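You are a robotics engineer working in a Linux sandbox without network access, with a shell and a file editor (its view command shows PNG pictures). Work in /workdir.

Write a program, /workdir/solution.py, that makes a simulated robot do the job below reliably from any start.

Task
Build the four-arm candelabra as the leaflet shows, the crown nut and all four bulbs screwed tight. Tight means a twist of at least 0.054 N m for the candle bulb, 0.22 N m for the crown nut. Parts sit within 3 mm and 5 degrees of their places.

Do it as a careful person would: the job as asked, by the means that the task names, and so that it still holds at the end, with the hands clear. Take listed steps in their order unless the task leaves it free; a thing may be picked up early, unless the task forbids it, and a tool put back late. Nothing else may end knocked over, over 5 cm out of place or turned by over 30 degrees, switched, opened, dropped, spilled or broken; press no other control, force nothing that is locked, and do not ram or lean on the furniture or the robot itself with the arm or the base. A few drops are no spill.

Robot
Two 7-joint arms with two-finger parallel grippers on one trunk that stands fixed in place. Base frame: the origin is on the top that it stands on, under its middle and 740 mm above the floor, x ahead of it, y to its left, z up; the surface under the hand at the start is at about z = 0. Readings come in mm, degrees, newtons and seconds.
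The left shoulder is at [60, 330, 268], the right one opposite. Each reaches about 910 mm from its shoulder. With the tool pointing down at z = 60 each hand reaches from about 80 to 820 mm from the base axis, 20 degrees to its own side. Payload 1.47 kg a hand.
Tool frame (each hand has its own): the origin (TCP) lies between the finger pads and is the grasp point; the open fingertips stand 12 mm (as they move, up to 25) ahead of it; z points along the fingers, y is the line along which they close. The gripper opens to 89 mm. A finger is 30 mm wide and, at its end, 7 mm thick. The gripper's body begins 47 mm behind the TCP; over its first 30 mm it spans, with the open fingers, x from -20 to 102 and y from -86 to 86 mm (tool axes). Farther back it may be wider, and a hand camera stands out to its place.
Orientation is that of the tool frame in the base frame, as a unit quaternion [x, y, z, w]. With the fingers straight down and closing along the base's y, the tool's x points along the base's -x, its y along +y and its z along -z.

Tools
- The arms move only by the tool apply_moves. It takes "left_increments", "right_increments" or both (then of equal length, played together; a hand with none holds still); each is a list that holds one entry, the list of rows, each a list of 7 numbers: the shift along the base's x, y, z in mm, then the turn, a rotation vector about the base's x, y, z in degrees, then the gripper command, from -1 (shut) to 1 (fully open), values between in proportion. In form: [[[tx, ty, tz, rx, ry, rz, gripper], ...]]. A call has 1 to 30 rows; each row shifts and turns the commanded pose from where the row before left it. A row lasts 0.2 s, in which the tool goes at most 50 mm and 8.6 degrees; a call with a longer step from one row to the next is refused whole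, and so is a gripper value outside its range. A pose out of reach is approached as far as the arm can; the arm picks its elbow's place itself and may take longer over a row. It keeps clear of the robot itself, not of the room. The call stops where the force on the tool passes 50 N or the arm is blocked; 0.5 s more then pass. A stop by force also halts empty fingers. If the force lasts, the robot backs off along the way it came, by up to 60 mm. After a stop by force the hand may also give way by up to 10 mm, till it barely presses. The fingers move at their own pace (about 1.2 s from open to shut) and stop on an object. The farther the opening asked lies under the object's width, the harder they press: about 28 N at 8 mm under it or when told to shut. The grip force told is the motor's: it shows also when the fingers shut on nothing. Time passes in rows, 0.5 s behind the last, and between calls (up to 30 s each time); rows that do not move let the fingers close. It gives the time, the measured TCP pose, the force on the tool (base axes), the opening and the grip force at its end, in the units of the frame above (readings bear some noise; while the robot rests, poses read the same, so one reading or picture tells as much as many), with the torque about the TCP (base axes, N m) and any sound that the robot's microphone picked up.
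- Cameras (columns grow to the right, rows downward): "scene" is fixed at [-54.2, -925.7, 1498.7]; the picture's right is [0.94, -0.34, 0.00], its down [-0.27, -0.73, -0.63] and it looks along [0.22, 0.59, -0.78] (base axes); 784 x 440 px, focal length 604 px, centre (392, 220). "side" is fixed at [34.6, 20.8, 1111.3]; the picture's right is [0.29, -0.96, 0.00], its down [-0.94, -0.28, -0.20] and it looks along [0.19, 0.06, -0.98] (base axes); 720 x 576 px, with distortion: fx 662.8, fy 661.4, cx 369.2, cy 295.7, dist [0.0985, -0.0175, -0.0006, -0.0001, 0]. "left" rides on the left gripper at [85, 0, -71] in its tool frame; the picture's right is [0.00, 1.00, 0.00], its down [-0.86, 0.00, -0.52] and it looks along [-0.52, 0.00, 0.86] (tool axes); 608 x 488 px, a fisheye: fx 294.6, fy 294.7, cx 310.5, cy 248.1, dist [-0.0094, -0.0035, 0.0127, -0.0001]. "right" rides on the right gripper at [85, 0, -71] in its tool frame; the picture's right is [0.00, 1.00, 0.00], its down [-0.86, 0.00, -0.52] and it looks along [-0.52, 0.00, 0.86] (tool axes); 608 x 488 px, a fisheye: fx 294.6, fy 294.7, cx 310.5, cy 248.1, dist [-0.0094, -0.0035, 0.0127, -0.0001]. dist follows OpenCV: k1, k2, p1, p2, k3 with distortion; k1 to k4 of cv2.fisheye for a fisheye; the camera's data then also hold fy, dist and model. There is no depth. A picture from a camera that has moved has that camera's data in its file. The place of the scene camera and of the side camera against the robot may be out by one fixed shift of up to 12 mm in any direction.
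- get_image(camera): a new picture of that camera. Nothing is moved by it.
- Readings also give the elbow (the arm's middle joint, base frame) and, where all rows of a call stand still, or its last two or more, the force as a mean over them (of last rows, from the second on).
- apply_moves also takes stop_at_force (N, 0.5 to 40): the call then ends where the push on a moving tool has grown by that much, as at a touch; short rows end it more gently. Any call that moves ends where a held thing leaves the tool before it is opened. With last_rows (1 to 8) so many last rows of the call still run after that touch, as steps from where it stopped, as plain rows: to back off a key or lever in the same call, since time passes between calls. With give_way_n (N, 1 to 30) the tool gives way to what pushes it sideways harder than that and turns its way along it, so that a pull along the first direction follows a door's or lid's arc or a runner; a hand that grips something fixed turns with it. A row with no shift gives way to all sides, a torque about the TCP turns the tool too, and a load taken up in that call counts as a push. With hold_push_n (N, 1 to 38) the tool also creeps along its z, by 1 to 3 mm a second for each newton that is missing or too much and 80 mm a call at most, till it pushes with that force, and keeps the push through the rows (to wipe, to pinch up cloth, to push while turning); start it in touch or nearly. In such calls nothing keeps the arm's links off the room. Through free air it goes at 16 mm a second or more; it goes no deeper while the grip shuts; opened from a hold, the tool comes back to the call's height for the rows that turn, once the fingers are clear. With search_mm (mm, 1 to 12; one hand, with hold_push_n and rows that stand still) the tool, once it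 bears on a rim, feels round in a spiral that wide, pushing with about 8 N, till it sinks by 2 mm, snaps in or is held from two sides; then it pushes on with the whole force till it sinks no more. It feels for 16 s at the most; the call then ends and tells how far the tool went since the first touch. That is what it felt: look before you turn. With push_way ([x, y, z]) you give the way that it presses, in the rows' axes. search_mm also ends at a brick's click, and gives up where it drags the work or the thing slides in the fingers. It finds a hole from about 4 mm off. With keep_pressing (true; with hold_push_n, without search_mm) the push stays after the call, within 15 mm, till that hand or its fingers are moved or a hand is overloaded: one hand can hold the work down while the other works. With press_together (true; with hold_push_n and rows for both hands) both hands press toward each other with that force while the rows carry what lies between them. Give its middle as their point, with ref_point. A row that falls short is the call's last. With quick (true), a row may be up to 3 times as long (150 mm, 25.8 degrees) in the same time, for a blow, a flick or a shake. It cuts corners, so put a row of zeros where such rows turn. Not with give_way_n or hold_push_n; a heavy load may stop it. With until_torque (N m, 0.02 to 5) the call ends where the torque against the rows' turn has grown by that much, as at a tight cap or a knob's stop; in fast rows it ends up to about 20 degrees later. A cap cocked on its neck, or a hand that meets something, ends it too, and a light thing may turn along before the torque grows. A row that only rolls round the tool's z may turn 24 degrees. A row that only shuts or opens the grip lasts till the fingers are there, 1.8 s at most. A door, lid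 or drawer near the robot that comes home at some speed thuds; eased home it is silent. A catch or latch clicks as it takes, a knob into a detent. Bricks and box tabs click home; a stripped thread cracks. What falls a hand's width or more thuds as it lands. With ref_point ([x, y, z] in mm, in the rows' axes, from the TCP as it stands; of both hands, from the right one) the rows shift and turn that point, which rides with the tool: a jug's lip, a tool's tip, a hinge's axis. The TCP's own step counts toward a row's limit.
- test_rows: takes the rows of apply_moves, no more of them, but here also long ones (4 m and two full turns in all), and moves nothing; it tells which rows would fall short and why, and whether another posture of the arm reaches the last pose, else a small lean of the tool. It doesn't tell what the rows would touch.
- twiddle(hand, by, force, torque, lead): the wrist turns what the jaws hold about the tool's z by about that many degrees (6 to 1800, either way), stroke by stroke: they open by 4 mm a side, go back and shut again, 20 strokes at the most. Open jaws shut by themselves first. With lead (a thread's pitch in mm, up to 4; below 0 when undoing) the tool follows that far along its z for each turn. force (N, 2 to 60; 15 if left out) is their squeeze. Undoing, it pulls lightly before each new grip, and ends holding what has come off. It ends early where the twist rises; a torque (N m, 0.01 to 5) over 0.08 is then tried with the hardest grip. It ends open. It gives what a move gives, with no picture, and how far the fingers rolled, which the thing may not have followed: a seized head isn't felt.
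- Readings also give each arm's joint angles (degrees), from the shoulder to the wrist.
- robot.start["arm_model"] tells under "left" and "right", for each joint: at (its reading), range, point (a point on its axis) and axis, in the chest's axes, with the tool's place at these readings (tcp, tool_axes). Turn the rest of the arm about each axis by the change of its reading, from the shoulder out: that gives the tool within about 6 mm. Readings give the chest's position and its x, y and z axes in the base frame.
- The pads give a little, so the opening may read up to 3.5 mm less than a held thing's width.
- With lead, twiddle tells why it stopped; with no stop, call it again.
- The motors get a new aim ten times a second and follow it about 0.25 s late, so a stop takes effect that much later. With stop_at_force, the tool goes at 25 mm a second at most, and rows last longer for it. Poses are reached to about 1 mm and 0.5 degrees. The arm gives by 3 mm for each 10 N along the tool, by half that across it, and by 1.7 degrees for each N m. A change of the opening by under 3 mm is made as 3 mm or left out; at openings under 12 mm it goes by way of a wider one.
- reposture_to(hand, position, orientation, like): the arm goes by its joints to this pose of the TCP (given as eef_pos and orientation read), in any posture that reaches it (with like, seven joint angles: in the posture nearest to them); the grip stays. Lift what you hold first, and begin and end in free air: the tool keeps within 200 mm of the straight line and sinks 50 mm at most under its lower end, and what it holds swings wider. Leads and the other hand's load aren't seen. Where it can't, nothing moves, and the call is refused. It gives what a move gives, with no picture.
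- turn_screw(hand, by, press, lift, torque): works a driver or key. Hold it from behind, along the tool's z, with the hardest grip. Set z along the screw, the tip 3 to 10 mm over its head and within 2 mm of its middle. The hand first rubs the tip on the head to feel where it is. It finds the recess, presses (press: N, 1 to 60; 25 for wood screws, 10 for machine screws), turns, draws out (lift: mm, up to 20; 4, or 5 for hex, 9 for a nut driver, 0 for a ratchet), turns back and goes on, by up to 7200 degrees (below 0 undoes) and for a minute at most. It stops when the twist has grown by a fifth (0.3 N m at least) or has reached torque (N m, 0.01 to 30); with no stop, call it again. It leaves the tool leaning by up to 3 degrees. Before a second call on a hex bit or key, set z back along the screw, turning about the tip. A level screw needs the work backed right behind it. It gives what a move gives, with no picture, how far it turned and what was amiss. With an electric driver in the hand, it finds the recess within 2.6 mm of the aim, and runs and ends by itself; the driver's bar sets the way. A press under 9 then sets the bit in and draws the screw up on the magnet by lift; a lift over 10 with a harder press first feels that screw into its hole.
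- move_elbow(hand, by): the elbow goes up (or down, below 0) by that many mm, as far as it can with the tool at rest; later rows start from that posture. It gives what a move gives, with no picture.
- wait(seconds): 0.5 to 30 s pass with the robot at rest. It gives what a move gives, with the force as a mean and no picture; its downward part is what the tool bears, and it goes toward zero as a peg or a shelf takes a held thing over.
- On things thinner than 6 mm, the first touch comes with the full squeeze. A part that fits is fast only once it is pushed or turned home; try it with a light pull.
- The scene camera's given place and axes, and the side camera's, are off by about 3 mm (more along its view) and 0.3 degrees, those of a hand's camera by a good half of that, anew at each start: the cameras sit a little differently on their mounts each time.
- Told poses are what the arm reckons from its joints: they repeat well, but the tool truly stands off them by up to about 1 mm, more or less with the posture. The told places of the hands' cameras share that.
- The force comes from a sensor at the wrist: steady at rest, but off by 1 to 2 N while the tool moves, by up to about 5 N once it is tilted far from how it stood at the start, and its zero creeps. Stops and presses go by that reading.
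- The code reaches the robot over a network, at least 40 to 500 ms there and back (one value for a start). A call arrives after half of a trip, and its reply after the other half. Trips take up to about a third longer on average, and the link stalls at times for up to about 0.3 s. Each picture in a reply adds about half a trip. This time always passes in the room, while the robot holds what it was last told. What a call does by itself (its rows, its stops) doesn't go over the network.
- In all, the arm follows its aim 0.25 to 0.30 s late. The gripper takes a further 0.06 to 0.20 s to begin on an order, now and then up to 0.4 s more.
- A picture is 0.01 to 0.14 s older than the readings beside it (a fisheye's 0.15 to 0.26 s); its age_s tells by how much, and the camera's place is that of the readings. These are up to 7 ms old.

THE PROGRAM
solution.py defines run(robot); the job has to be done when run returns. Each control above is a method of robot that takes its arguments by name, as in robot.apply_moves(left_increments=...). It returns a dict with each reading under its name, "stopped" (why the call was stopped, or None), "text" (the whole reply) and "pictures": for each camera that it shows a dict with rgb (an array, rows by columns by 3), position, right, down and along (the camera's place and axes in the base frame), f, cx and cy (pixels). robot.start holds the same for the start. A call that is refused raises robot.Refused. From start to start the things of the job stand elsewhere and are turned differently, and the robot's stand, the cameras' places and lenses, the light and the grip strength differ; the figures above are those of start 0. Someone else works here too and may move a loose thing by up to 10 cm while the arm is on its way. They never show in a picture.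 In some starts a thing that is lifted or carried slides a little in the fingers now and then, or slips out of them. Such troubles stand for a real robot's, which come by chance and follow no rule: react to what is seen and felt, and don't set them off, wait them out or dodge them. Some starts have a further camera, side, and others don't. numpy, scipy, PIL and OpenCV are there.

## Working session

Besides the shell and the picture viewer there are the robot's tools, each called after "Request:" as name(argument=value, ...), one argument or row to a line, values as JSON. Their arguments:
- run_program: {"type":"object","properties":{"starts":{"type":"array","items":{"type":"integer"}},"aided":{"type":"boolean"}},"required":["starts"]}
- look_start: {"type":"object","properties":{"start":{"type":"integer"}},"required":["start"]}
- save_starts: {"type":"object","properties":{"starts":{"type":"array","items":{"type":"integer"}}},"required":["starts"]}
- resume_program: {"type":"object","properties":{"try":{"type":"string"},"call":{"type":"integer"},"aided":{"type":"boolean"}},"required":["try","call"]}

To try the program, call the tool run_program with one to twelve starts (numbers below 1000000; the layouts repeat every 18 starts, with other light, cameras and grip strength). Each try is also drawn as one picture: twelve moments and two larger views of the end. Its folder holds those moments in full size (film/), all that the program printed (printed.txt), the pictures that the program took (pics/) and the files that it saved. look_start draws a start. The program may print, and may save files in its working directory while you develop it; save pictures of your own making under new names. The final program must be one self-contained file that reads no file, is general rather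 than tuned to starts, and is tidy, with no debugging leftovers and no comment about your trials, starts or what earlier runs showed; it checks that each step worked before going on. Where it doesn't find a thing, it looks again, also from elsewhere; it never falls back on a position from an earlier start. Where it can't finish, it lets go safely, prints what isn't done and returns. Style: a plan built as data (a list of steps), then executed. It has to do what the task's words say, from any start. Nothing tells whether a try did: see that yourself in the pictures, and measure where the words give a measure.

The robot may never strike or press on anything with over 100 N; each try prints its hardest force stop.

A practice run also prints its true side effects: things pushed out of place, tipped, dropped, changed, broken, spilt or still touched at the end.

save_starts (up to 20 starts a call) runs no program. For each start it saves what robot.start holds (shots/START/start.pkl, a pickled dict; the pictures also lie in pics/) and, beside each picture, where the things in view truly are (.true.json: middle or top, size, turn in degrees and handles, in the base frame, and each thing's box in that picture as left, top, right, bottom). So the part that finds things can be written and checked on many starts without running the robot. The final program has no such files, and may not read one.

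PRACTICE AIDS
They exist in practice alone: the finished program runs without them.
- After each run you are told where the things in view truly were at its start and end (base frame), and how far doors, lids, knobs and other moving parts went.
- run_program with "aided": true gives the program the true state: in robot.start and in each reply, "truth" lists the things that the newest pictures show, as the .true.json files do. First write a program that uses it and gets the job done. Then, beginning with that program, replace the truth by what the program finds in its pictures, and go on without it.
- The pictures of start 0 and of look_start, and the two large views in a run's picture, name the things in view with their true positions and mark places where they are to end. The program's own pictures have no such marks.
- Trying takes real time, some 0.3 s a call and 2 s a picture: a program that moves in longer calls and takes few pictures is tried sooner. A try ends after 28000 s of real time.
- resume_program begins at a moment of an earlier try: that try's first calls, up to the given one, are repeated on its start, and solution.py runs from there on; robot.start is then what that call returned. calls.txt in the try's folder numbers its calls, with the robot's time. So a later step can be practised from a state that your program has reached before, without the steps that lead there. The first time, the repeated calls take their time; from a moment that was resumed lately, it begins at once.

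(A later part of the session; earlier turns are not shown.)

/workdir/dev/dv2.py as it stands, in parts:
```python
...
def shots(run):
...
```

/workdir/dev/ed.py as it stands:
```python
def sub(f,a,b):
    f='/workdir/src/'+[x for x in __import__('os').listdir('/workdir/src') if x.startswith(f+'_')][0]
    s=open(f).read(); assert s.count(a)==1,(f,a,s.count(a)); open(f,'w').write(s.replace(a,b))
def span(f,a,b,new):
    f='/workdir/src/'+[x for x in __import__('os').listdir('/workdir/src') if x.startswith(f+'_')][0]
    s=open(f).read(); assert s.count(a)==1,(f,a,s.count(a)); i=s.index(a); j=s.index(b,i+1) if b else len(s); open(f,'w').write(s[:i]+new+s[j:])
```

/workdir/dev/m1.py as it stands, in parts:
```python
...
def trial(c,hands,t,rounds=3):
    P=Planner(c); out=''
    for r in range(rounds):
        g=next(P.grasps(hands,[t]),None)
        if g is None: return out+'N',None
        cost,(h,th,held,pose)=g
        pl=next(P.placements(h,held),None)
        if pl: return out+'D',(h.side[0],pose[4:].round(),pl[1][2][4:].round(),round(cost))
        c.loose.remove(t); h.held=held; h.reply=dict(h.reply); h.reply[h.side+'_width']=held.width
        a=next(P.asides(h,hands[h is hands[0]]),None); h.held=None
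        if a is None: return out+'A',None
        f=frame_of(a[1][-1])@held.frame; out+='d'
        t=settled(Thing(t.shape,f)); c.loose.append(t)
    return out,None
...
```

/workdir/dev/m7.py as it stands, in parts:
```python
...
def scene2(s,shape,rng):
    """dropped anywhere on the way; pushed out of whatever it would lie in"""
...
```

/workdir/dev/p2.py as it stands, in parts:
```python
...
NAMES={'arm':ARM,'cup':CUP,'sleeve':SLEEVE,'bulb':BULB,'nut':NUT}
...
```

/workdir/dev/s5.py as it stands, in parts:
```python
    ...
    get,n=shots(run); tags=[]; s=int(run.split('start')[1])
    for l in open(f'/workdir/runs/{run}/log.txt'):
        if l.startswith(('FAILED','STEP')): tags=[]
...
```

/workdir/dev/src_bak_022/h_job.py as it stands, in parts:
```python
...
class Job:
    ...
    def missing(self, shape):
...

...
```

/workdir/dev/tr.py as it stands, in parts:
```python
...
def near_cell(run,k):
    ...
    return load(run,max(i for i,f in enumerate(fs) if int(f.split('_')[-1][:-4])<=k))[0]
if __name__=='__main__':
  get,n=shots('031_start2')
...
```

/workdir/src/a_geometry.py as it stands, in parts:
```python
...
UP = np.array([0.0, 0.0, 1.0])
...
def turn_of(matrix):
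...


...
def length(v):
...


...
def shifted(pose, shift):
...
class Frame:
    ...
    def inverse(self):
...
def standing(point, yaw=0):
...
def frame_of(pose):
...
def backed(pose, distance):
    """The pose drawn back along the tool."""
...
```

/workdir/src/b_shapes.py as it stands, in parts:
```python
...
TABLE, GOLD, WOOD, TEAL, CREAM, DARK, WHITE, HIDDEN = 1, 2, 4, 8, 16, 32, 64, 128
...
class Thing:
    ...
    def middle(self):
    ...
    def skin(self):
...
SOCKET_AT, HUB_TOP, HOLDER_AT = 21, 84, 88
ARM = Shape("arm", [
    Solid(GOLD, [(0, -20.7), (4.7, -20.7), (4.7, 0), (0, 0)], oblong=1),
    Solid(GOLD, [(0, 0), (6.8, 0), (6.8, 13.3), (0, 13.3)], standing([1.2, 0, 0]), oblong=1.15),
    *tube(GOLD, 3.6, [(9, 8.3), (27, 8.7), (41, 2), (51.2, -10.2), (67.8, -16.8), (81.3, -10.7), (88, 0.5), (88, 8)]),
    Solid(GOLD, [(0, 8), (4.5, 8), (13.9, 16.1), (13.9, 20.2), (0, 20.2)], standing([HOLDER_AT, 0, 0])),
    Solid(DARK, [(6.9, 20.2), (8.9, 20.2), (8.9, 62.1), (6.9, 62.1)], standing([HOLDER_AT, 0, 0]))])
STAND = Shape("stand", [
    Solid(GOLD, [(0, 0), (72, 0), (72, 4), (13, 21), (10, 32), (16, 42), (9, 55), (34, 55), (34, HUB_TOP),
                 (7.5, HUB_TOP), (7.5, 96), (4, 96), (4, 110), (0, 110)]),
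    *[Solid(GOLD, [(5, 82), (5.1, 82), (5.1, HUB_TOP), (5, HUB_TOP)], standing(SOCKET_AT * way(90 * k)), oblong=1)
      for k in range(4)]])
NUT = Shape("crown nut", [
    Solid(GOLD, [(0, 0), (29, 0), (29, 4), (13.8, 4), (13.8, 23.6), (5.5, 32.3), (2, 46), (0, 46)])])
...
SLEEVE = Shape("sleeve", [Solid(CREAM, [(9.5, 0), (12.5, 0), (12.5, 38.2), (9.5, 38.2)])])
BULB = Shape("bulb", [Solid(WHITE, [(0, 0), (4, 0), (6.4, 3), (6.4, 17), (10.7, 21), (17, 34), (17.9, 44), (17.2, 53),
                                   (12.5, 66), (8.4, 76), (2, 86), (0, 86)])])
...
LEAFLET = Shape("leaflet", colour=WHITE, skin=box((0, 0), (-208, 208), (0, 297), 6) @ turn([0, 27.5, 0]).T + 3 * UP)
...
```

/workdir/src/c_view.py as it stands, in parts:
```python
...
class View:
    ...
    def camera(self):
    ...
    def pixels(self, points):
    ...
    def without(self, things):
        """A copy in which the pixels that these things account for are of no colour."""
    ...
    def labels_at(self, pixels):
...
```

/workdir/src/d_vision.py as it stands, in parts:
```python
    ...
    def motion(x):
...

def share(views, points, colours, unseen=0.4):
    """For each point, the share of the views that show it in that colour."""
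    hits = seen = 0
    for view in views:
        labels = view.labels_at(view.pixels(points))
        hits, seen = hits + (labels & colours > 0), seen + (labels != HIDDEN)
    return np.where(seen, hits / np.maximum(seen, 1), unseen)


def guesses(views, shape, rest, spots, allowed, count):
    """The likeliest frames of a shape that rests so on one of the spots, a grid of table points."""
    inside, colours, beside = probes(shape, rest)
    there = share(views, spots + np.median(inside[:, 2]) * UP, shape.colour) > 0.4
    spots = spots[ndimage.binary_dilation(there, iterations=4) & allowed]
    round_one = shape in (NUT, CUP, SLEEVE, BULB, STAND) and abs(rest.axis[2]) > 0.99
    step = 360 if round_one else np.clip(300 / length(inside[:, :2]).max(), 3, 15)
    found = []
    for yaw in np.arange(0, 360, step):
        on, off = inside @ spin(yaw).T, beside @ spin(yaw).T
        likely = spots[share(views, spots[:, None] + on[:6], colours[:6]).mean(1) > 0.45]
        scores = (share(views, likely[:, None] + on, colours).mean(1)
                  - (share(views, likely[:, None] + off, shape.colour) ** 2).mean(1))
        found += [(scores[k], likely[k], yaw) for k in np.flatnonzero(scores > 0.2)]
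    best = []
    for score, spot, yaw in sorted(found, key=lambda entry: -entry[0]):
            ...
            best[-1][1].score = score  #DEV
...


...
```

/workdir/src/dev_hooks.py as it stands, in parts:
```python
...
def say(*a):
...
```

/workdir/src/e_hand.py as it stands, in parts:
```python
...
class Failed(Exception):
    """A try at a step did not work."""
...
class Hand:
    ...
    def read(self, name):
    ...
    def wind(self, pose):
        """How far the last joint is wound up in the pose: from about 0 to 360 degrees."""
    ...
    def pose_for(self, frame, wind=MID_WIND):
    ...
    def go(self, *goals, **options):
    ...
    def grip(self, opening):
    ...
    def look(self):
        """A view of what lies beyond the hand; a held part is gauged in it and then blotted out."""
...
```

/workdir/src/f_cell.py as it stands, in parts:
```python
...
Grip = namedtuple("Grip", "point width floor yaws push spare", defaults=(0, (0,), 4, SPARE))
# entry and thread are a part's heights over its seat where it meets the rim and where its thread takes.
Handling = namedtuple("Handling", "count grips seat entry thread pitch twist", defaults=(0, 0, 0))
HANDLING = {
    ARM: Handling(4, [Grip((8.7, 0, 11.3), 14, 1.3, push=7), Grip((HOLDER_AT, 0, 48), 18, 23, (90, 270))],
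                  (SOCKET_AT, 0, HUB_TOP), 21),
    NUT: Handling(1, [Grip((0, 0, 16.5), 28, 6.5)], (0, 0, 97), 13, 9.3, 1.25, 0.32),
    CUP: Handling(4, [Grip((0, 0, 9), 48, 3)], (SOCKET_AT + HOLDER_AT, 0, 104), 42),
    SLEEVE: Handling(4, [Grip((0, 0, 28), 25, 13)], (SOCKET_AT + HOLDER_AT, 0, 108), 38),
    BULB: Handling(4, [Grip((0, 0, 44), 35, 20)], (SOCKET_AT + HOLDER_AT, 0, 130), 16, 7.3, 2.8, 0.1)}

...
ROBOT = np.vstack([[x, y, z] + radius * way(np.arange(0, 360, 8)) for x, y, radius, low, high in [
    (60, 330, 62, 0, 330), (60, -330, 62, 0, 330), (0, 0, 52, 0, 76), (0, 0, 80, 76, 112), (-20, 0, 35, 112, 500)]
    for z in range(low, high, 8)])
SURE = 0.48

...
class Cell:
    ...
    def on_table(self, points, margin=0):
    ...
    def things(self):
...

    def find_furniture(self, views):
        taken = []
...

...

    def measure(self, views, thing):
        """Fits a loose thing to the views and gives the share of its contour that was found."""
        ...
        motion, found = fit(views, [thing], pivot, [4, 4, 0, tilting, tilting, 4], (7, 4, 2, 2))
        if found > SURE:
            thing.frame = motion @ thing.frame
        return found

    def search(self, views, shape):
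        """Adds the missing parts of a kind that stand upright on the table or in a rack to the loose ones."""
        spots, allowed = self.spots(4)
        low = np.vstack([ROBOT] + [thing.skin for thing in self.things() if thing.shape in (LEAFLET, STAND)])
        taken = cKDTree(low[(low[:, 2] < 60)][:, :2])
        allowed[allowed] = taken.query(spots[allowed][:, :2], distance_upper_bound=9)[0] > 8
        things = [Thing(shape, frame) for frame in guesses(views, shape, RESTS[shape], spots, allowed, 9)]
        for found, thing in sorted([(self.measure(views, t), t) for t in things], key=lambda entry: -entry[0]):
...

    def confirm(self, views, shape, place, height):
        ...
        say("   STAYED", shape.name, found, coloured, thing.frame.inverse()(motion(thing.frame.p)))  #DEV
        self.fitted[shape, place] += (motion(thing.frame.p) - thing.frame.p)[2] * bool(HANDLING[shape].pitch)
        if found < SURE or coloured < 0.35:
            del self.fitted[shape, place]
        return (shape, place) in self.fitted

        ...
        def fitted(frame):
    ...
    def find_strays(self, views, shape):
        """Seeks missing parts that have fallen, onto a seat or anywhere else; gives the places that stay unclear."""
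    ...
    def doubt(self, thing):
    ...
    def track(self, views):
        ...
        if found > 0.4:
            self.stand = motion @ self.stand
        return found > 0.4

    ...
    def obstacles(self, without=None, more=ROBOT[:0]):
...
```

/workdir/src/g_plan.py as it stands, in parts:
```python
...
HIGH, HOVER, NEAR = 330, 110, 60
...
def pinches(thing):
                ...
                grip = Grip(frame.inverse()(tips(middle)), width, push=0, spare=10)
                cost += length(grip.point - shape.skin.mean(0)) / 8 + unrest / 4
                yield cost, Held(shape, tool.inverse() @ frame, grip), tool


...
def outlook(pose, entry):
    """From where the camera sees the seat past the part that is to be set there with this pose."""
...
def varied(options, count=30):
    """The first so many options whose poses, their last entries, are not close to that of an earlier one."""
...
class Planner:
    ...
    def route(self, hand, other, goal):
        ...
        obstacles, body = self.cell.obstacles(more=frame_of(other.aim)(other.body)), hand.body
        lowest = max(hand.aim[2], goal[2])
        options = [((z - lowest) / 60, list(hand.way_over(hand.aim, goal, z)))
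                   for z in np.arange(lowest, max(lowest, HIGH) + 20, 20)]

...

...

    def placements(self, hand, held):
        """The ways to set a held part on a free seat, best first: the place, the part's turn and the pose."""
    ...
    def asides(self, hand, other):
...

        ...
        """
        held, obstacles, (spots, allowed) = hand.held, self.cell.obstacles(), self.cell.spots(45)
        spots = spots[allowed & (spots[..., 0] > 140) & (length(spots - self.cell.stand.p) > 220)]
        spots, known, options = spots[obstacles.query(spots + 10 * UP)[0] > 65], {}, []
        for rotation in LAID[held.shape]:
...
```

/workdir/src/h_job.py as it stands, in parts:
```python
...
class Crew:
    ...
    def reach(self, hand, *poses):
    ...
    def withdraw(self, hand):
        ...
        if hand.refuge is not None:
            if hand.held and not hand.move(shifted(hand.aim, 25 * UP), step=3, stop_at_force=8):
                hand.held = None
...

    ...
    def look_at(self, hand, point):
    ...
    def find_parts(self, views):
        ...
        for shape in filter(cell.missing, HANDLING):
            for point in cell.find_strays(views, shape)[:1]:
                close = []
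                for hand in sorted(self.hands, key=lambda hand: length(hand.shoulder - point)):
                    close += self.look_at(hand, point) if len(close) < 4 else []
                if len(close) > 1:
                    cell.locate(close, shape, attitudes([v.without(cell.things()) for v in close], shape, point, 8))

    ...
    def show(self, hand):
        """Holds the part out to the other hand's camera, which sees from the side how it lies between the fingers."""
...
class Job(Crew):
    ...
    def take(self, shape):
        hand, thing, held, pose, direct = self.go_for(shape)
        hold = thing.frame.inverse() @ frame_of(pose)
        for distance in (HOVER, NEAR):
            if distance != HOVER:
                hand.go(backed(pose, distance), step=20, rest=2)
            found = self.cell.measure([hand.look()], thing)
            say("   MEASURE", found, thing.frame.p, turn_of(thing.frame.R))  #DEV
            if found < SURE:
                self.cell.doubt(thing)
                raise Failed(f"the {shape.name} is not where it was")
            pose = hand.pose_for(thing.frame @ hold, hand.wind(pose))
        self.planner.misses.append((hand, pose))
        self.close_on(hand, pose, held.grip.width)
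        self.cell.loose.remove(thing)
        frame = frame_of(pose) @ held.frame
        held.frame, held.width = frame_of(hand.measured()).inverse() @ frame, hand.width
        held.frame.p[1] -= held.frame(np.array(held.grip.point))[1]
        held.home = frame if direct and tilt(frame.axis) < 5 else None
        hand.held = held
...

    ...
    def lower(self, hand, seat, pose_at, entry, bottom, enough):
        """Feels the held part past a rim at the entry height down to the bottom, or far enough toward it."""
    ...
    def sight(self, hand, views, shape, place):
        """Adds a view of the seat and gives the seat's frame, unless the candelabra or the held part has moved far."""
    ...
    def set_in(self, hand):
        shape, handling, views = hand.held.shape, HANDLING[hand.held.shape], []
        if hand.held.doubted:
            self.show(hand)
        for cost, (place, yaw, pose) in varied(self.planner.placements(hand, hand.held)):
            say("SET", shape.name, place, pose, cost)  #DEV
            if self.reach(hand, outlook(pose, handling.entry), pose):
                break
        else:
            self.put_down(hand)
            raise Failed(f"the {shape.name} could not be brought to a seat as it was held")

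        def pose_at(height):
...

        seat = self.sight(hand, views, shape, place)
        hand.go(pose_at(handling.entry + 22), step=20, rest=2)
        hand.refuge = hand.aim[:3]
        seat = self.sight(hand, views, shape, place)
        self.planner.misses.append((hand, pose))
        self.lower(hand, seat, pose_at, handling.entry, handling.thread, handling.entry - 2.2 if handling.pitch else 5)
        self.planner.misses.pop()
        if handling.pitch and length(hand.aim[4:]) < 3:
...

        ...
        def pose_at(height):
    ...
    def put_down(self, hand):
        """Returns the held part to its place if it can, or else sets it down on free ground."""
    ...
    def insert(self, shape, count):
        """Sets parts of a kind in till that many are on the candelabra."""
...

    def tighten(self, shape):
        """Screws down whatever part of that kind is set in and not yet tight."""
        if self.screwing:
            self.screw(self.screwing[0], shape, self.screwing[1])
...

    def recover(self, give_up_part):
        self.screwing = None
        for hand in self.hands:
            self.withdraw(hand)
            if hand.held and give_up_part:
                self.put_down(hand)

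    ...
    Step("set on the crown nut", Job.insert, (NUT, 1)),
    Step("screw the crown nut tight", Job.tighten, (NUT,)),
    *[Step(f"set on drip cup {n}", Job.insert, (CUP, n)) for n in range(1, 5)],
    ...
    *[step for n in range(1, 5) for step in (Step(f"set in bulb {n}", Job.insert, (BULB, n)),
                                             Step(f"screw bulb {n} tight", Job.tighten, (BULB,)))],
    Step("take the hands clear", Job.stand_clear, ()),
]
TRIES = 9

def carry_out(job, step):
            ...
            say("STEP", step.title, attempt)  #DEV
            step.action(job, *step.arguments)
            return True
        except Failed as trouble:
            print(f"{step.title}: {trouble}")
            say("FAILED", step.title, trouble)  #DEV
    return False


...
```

```bash
cd /workdir/dev; python3 - <<'E'
from ed import *
sub('f','''            self.stand = motion @ self.stand
''','''            self.stand = standing(motion(self.stand.p), self.stand.yaw + motion.yaw)
''')
span('d','def share(','def guesses','''def share(views, points, colours, unseen=0.4, nearness=0):
    """For each point, the share of the views that show it in that colour; nearness gives close views more weight."""
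    hits = seen = 0
    for view in views:
        labels = view.labels_at(view.pixels(points))
        weight = (1000 / length(points - view.camera.p)) ** nearness if nearness else 1
        hits, seen = hits + weight * (labels & colours > 0), seen + weight * (labels != HIDDEN)
    return np.where(seen, hits / np.maximum(seen, 1e-6), unseen)


''')
E
cat > tw.py <<'E'
from tr import *
import re
def rounds(run,after,n):
    L=open(f'/workdir/runs/{run}/log.txt').read(); i=L.index(after); out=[]
    for part in L[i:].split('\nSURVEY')[:n]:
        a=part.split('TRACK')[0]; a=a[a.rfind('FAILED'):] if 'FAILED' in a else a
        out.append([int(x) for x in re.findall(r'# pic (\d+)',a)])
    return out
def tr2(self,views,shape,nearness,thr):
        spots, allowed = self.spots(7)
        voxels = spots[:, :, None] + np.arange(6, 200, 7)[:, None] * UP
        allowed &= self.on_table(spots, 50) & (spots[..., 0] > 60)
        allowed &= cKDTree(ROBOT).query(spots, distance_upper_bound=70)[0] > 63
        x, y, _ = np.moveaxis(self.furniture[LEAFLET].frame.inverse()(spots), -1, 0)
        allowed &= (x < 0) | (abs(y) > 250)
        there = allowed[..., None] & ((voxels[..., 2] < 60) | (length(spots - self.stand.p) < 150)[..., None])
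        there[there] = share(views, voxels[there], shape.colour, 0, nearness) > thr
        patches = ndimage.label(ndimage.binary_dilation(there))[0][there]
        sizes = np.bincount(patches,minlength=1)
        return [(int(sizes[k]),*voxels[there][patches == k].mean(0).round().astype(int).tolist()) for k in np.argsort(-sizes)[:4] if sizes[k] > 3]
CS=(('031_start5','arm could not be brought',ARM,(433,635)),('031_start4','bulb could not be brought',BULB,(166,-588)),('031_start1','sleeve could not be brought',SLEEVE,(153,-632)),('031_start3','sleeve could not be brought',SLEEVE,None))
if __name__=='__main__':
 for run,after,shape,true in CS:
    get,n=shots(run); R=rounds(run,after,3); c=near_cell(run,R[0][0]); c.loose=[t for t in c.loose if t.shape is not shape]; print(run,true,c.ends,c.near,c.far)
    for ks in R:
        V=[get(k).without(c.things()) for k in ks]
        for nearness,thr in ((0,.6),(4,.6)): print('  ',len(ks),nearness,tr2(c,V,shape,nearness,thr))
E
python3 tw.py
```

```text
031_start5 (433, 635) (np.float64(-652.0), np.float64(644.0)) -74.0 730.0
   12 0 [(8, 473, 590, 47)]
   12 4 [(8, 473, 590, 47)]
   12 0 []
   12 4 []
   10 0 []
   10 4 []
031_start4 (166, -588) (np.float64(-598.0), np.float64(698.0)) -122.0 676.0
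   10 0 [(31, 472, -12, 6), (6, 472, -190, 6), (5, 472, 192, 6)]
   10 4 [(59, 472, 7, 6)]
   10 0 [(39, 472, -52, 6), (7, 472, 175, 6), (6, 116, 22, 188), (5, 121, 59, 189)]
   10 4 [(64, 472, -2, 7), (14, 156, 75, 135), (12, 180, 81, 184), (9, 295, 136, 118)]
   12 0 [(60, 472, -7, 6)]
   12 4 [(84, 472, 8, 8)]
031_start1 (153, -632) (np.float64(-658.0), np.float64(638.0)) -62.0 724.0
   12 0 [(83, 102, -596, 48), (36, 168, -601, 44), (15, 106, 581, 55)]
   12 4 []
   12 0 [(15, 171, -605, 48)]
   12 4 [(5, 437, -325, 52), (4, 404, -328, 53)]
   10 0 [(36, 164, -602, 46), (15, 665, 550, 55), (7, 666, 480, 55), (6, 284, -606, 52)]
   10 4 [(18, 666, 448, 55), (5, 153, -606, 49), (4, 668, -414, 55)]
031_start3 None (np.float64(-627.5612988648738), np.float64(694.2210120344907)) -107.77927152047187 685.6042702970884
   10 0 [(47, 171, -570, 40), (11, 640, -536, 55)]
   10 4 [(11, 640, -536, 55), (4, 409, -195, 53), (4, 428, -153, 50)]
   12 0 [(96, 172, -566, 41), (29, 77, 632, 52), (15, 304, -571, 55), (9, 414, -571, 55)]
   12 4 [(23, 167, -571, 37), (4, 630, -571, 55), (4, 566, -571, 55)]
   12 0 [(52, 178, -569, 42), (4, 406, -190, 44)]
   12 4 [(7, 406, -190, 44), (4, 360, -302, 34)]
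```

```bash
cd /workdir/dev; python3 - <<'E'
from ed import *
span('d','def share(','def guesses','''def share(views, points, colours, unseen=0.4):
    """For each point, the share of the views that show it in that colour."""
    hits = seen = 0
    for view in views:
        labels = view.labels_at(view.pixels(points))
        hits, seen = hits + (labels & colours > 0), seen + (labels != HIDDEN)
    return np.where(seen, hits / np.maximum(seen, 1), unseen)


''')
# ground
sub('f','''    def find_furniture(self, views):''','''    def ground(self, step):
        """Like spots, but without those at the robot's feet or behind the leaflet's front."""
        spots, allowed = self.spots(step)
        allowed &= cKDTree(ROBOT).query(spots, distance_upper_bound=9)[0] > 8
        if LEAFLET in self.furniture:
            x, y, _ = np.moveaxis(self.furniture[LEAFLET].frame.inverse()(spots), -1, 0)
            allowed &= (x < -12) | (abs(y) > 230)
        return spots, allowed

    def find_furniture(self, views):''')
sub('f','''        spots, allowed = self.spots(4)
        low = np.vstack([ROBOT] + [thing.skin for thing in self.things() if thing.shape in (LEAFLET, STAND)])
        taken = cKDTree(low[(low[:, 2] < 60)][:, :2])
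        allowed[allowed] = taken.query(spots[allowed][:, :2], distance_upper_bound=9)[0] > 8
''','''        spots, allowed = self.ground(4)
        allowed &= length(spots - self.stand.p) > 80
''')
span('f','''        spots, allowed = self.spots(7)
        voxels''','''        there[there] =''','''        spots, allowed = self.ground(7)
        allowed &= (spots[..., 0] > 60) & (cKDTree(ROBOT).query(spots, distance_upper_bound=70)[0] > 63)
        voxels = spots[:, :, None] + np.arange(6, 200, 7)[:, None] * UP
        low = (voxels[..., 2] < 50) & self.on_table(voxels, 5 + 1.5 * voxels[..., 2])
        there = allowed[..., None] & (low | (length(spots - self.stand.p) < 150)[..., None])
''')
sub('f','''        self.fitted[shape, place] += (motion(thing.frame.p) - thing.frame.p)[2] * bool(HANDLING[shape].pitch)
        if found < SURE or coloured < 0.35:
''','''        higher = (motion(thing.frame.p) - thing.frame.p)[2]
        if HANDLING[shape].pitch:
            self.fitted[shape, place] += higher
        if found < SURE or coloured < 0.35 or higher > 4 + HANDLING[shape].thread:
''')
sub('f','''    def measure(self, views, thing):''','''    def measure(self, views, thing, enough=SURE):''')
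sub('f','''        if found > SURE:
            thing.frame = motion @ thing.frame''','''        if found > enough:
            thing.frame = motion @ thing.frame''')
sub('f','SURE = 0.48','SURE, LIKELY = 0.48, 0.35')
sub('g','''        held, obstacles, (spots, allowed) = hand.held, self.cell.obstacles(), self.cell.spots(45)
        spots = spots[allowed & (spots[..., 0] > 140) & (length(spots - self.cell.stand.p) > 220)]
''','''        held, obstacles, (spots, allowed) = hand.held, self.cell.obstacles(), self.cell.ground(40)
        spots = spots[allowed & self.cell.on_table(spots, 120) & (spots[..., 0] > 140)]
        spots = spots[length(spots - self.cell.stand.p) > 190]
''')
sub('g','''cost += length(grip.point - shape.skin.mean(0)) / 8 + unrest / 4''','''cost += (width + length(grip.point - shape.skin.mean(0))) / 8 + unrest / 4''')
sub('g','''        lowest = max(hand.aim[2], goal[2])
''','''        lowest = max(hand.aim[2], goal[2], 260 if hand.held and hand.held.doubted else 0)
''')
sub('h','''            for point in cell.find_strays(views, shape)[:1]:
                close = []
                for hand in sorted(self.hands, key=lambda hand: length(hand.shoulder - point)):
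                    close += self.look_at(hand, point) if len(close) < 4 else []
''','''            for point in cell.find_strays(views, shape)[:2]:
                close = []
                for hand in sorted(self.hands, key=lambda hand: length(hand.shoulder - point)):
                    close += self.look_at(hand, point) if len(close) < 4 and cell.missing(shape) else []
''')
sub('h','step=3, stop_at_force=8)','step=3, stop_at_force=15)')
sub('h','''        hold = thing.frame.inverse() @ frame_of(pose)
        for distance in (HOVER, NEAR):
            if distance != HOVER:
                hand.go(backed(pose, distance), step=20, rest=2)
            found = self.cell.measure([hand.look()], thing)
            say("   MEASURE", found, thing.frame.p, turn_of(thing.frame.R))  #DEV
            if found < SURE:
                self.cell.doubt(thing)
                raise Failed(f"the {shape.name} is not where it was")
            pose = hand.pose_for(thing.frame @ hold, hand.wind(pose))
        self.planner.misses.append((hand, pose))
''','''        hold = thing.frame.inverse() @ frame_of(pose)
        self.planner.misses.append((hand, pose))
        for distance, enough in ((HOVER, SURE), (NEAR, LIKELY)):
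            if distance != HOVER:
                hand.go(backed(pose, distance), step=20, rest=2)
            found = self.cell.measure([hand.look()], thing, enough)
            say("   MEASURE", found, thing.frame.p, turn_of(thing.frame.R))  #DEV
            if found <= enough:
                self.cell.doubt(thing)
                raise Failed(f"the {shape.name} is not where it was")
            pose = hand.pose_for(thing.frame @ hold, hand.wind(pose))
''')
sub('h','''        if hand.held.doubted:
            self.show(hand)
        for cost, (place, yaw, pose) in varied(self.planner.placements(hand, hand.held)):
            say("SET", shape.name, place, pose, cost)  #DEV
            if self.reach(hand, outlook(pose, handling.entry), pose):
                break
        else:
            self.put_down(hand)
            raise Failed(f"the {shape.name} could not be brought to a seat as it was held")
''','''        if hand.held.doubted and hand.held.grip.push:
            self.show(hand)
        for cost, (place, yaw, pose) in varied(self.planner.placements(hand, hand.held)):
            say("SET", shape.name, place, pose, cost)  #DEV
            if self.reach(hand, outlook(pose, handling.entry), shifted(pose, (handling.entry + 22) * UP), pose):
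                break
        else:
            self.put_down(hand)
            raise Failed(f"the {shape.name} had to be laid down for a better hold")
''')
sub('h','''        seat = self.sight(hand, views, shape, place)
        hand.go(pose_at(handling.entry + 22), step=20, rest=2)
        hand.refuge = hand.aim[:3]
        seat = self.sight(hand, views, shape, place)
        self.planner.misses.append((hand, pose))
        self.lower(hand, seat, pose_at, handling.entry, handling.thread, handling.entry - 2.2 if handling.pitch else 5)
''','''        self.planner.misses.append((hand, pose))
        seat = self.sight(hand, views, shape, place)
        hand.go(pose_at(handling.entry + 22), step=20, rest=2)
        hand.refuge = hand.aim[:3]
        seat = self.sight(hand, views, shape, place)
        self.lower(hand, seat, pose_at, handling.entry, handling.thread, handling.enough)
''')
sub('f','''# entry and thread are a part's heights over its seat where it meets the rim and where its thread takes.
Handling = namedtuple("Handling", "count grips seat entry thread pitch twist", defaults=(0, 0, 0))''',
'''# entry, enough and thread are a part's heights over its seat: at the rim, once it is in, and where its thread takes.
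Handling = namedtuple("Handling", "count grips seat entry enough thread pitch twist", defaults=(0, 0, 0))''')
sub('f','(SOCKET_AT, 0, HUB_TOP), 21)','(SOCKET_AT, 0, HUB_TOP), 21, 5)')
sub('f','(0, 0, 97), 13, 9.3','(0, 0, 97), 13, 10.8, 9.3')
sub('f','0, 104), 42)','0, 104), 42, 20)')
sub('f','0, 108), 38)','0, 108), 38, 25)')
sub('f','0, 130), 16, 7.3','0, 130), 16, 13.8, 7.3')
sub('h','''    def tighten(self, shape):
        """Screws down whatever part of that kind is set in and not yet tight."""
        if self.screwing:''','''    def tighten(self, shape, count):
        """Screws down that many parts of a kind; one that has come off again is first set in anew."""
        self.insert(shape, count)
        if self.screwing:''')
sub('h','''    def recover(self, give_up_part):
        self.screwing = None
''','''    def recover(self, give_up_part):
        """Frees the hands, and forgets threaded parts that are not yet tight so that they are sought afresh."""
        self.screwing = None
        self.cell.fitted = {key: height for key, height in self.cell.fitted.items()
                            if key in self.tight or not HANDLING[key[0]].pitch}
''')
sub('h','Job.tighten, (NUT,))','Job.tighten, (NUT, 1))')
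sub('h','Job.tighten, (BULB,))','Job.tighten, (BULB, n))')
sub('h','TRIES = 9','TRIES = 12')
sub('h','''            step.action(job, *step.arguments)
            return True
        except Failed as trouble:
''','''            step.action(job, *step.arguments)
            job.cell.doubts.clear()
            return True
        except (Failed, ValueError, ArithmeticError, LookupError) as trouble:
            isinstance(trouble, Failed) or say("CRASH", __import__("traceback").format_exc())  #DEV
''')
E
grep -n "def insert" -A5 ../src/h_job.py; sed -i 's/(h,th,held,pose)=g/(h,th,held,pose)=g/; s/P.grasps(hands,\[t\]),None)/P.grasps(hands,[t],holds),None) or next(P.grasps(hands,[t],pinches),None)/' m1.py
cat > m8.py <<'E'
from m7 import *
for name in sys.argv[1].split(','):
    shape=NAMES[name]; rng=np.random.default_rng(2); res=collections.Counter(); t0=time.time()
    for k in range(int(sys.argv[2])):
        c,hands,t=scene2((k*5)%18,shape,rng); r,info=trial(c,hands,t); res[r]+=1
        print(name,k,r,[x.middle.round() for x in c.loose[-1:]],info,flush=True)
    print(shape.name,dict(res),'%.0fs'%(time.time()-t0),flush=True)
E
(timeout 560 python3 m8.py arm 14 > /tmp/a.txt 2>&1 &) ; timeout 560 python3 m8.py bulb 14 | grep -v " D "; sleep 5; grep -v " D " /tmp/a.txt
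```

```text
384:    def insert(self, shape, count):
385-        """Sets parts of a kind in till that many are on the candelabra."""
386-        while HANDLING[shape].count - len(self.cell.free_places(shape)) < count:
387-            self.set_in(next((hand for hand in self.hands if hand.held), None) or self.take(shape))
388-
389-    def tighten(self, shape, count):
bulb 0 dD [array([ 280., -220.,   19.])] ('r', array([-0., 39.]), array([  0., -35.]), 34)
bulb 1 dD [array([ 240., -500.,   19.])] ('r', array([-0., 39.]), array([ -0., -35.]), 34)
bulb 2 dD [array([ 160., -140.,   19.])] ('r', array([-0., 19.]), array([ -0., -55.]), 35)
bulb 4 dD [array([ 240., -500.,   19.])] ('r', array([  0., -19.]), array([ 0., 55.]), 34)
bulb 6 dD [array([ 280., -300.,   19.])] ('r', array([  0., -29.]), array([ 0., 45.]), 34)
bulb 7 dD [array([ 240., -500.,   19.])] ('r', array([-0., 29.]), array([  0., -45.]), 34)
bulb 8 dD [array([ 240., -460.,   19.])] ('r', array([ -0., -29.]), array([ 0., 45.]), 34)
bulb 9 dD [array([ 160., -140.,   19.])] ('r', array([-0., 19.]), array([ -0., -55.]), 34)
bulb 10 N [array([307., 225.,  19.])] None
bulb 12 dD [array([ 200., -100.,   19.])] ('r', array([-0., 19.]), array([  0., -55.]), 33)
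bulb 13 dD [array([ 200., -140.,   19.])] ('r', array([  0., -39.]), array([ 0., 35.]), 34)
bulb {'dD': 10, 'D': 3, 'N': 1} 233s
arm 0 dD [array([160., 620.,  14.])] ('l', array([-0., 55.]), array([  0., -35.]), 61)
arm 1 dD [array([ 200., -500.,   14.])] ('r', array([-0., 35.]), array([ -0., -55.]), 57)
arm 3 dD [array([160., 580.,  14.])] ('l', array([-0., 35.]), array([ -0., -55.]), 57)
arm 4 dD [array([200., 500.,  14.])] ('l', array([  0., -35.]), array([ 0., 55.]), 57)
arm 5 dD [array([200., 500.,  14.])] ('l', array([-0., 55.]), array([ -0., -35.]), 57)
arm 6 dD [array([360., 500.,  14.])] ('l', array([-0., 35.]), array([ -0., -55.]), 57)
arm 7 dD [array([ 160., -500.,   14.])] ('r', array([-0., 55.]), array([ -0., -35.]), 57)
arm 8 dD [array([240., 500.,  14.])] ('l', array([-0., 45.]), array([ -0., -45.]), 57)
arm 9 N [array([234., -46.,  14.])] None
arm 10 dD [array([280., 380.,  14.])] ('l', array([ 0., 35.]), array([  0., -55.]), 54)
arm 11 dD [array([200., 500.,  14.])] ('l', array([-0., 35.]), array([ -0., -55.]), 57)
arm 12 dD [array([160., 580.,  14.])] ('l', array([ 0., 55.]), array([  0., -35.]), 57)
arm {'dD': 11, 'D': 2, 'N': 1} 196s
```

```bash
cd /workdir; ls; ls src dev | head -100; cat mk.sh; wc -l src/*
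```

```text
dev
dump.py
mk.sh
pics
runs
shots
solution.py
src
start0
v
dev:
base.py
core.py
dv.py
dv2.py
ed.py
exp10.py
exp11.py
exp12.py
exp13.py
exp14.py
exp15.py
exp16.py
exp9.py
fk.py
g1.py
g2.py
hand0.py
hook_drop.py
hook_drop2.py
j.py
k1.py
l1.py
l2.py
lg.sh
lib.py
m1.py
m2.py
m3.py
m4.py
m5.py
m6.py
m7.py
m8.py
mkx.py
mont.py
p1.py
p2.py
r1.py
r2.py
refine.py
s0.py
s1.py
s2.py
s3.py
s4.py
s5.py
s6.py
src_bak_021
src_bak_022
src_bak_025
src_bak_027
src_bak_030
st.py
st2.py
t1.py
t10.py
t11.py
t2.py
t3.py
t4.py
t5.py
t6.py
t7.py
t8.py
t9.py
tr.py
tw.py
u1.py
u2.py
u3.py
u4.py
u5.py
u6.py
u7.py
u8.py
u9.py
vis.py

src:
a_geometry.py
b_shapes.py
c_view.py
d_vision.py
dev_hooks.py
e_hand.py
f_cell.py
g_plan.py
h_job.py
#!/bin/bash
# usage: mk.sh upto extra   -> dev solution.py
cd /workdir
( for f in src/?_*.py; do b=$(basename $f); [[ "${b:0:1}" > "$1" ]] || cat $f; done; cat src/dev_hooks.py; [ -n "$2" ] && cat $2 ) > solution.py
python3 -m py_compile solution.py && rm -rf __pycache__
  168 src/a_geometry.py
  145 src/b_shapes.py
   82 src/c_view.py
  226 src/d_vision.py
   16 src/dev_hooks.py
  235 src/e_hand.py
  245 src/f_cell.py
  228 src/g_plan.py
  455 src/h_job.py
 1800 total
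```

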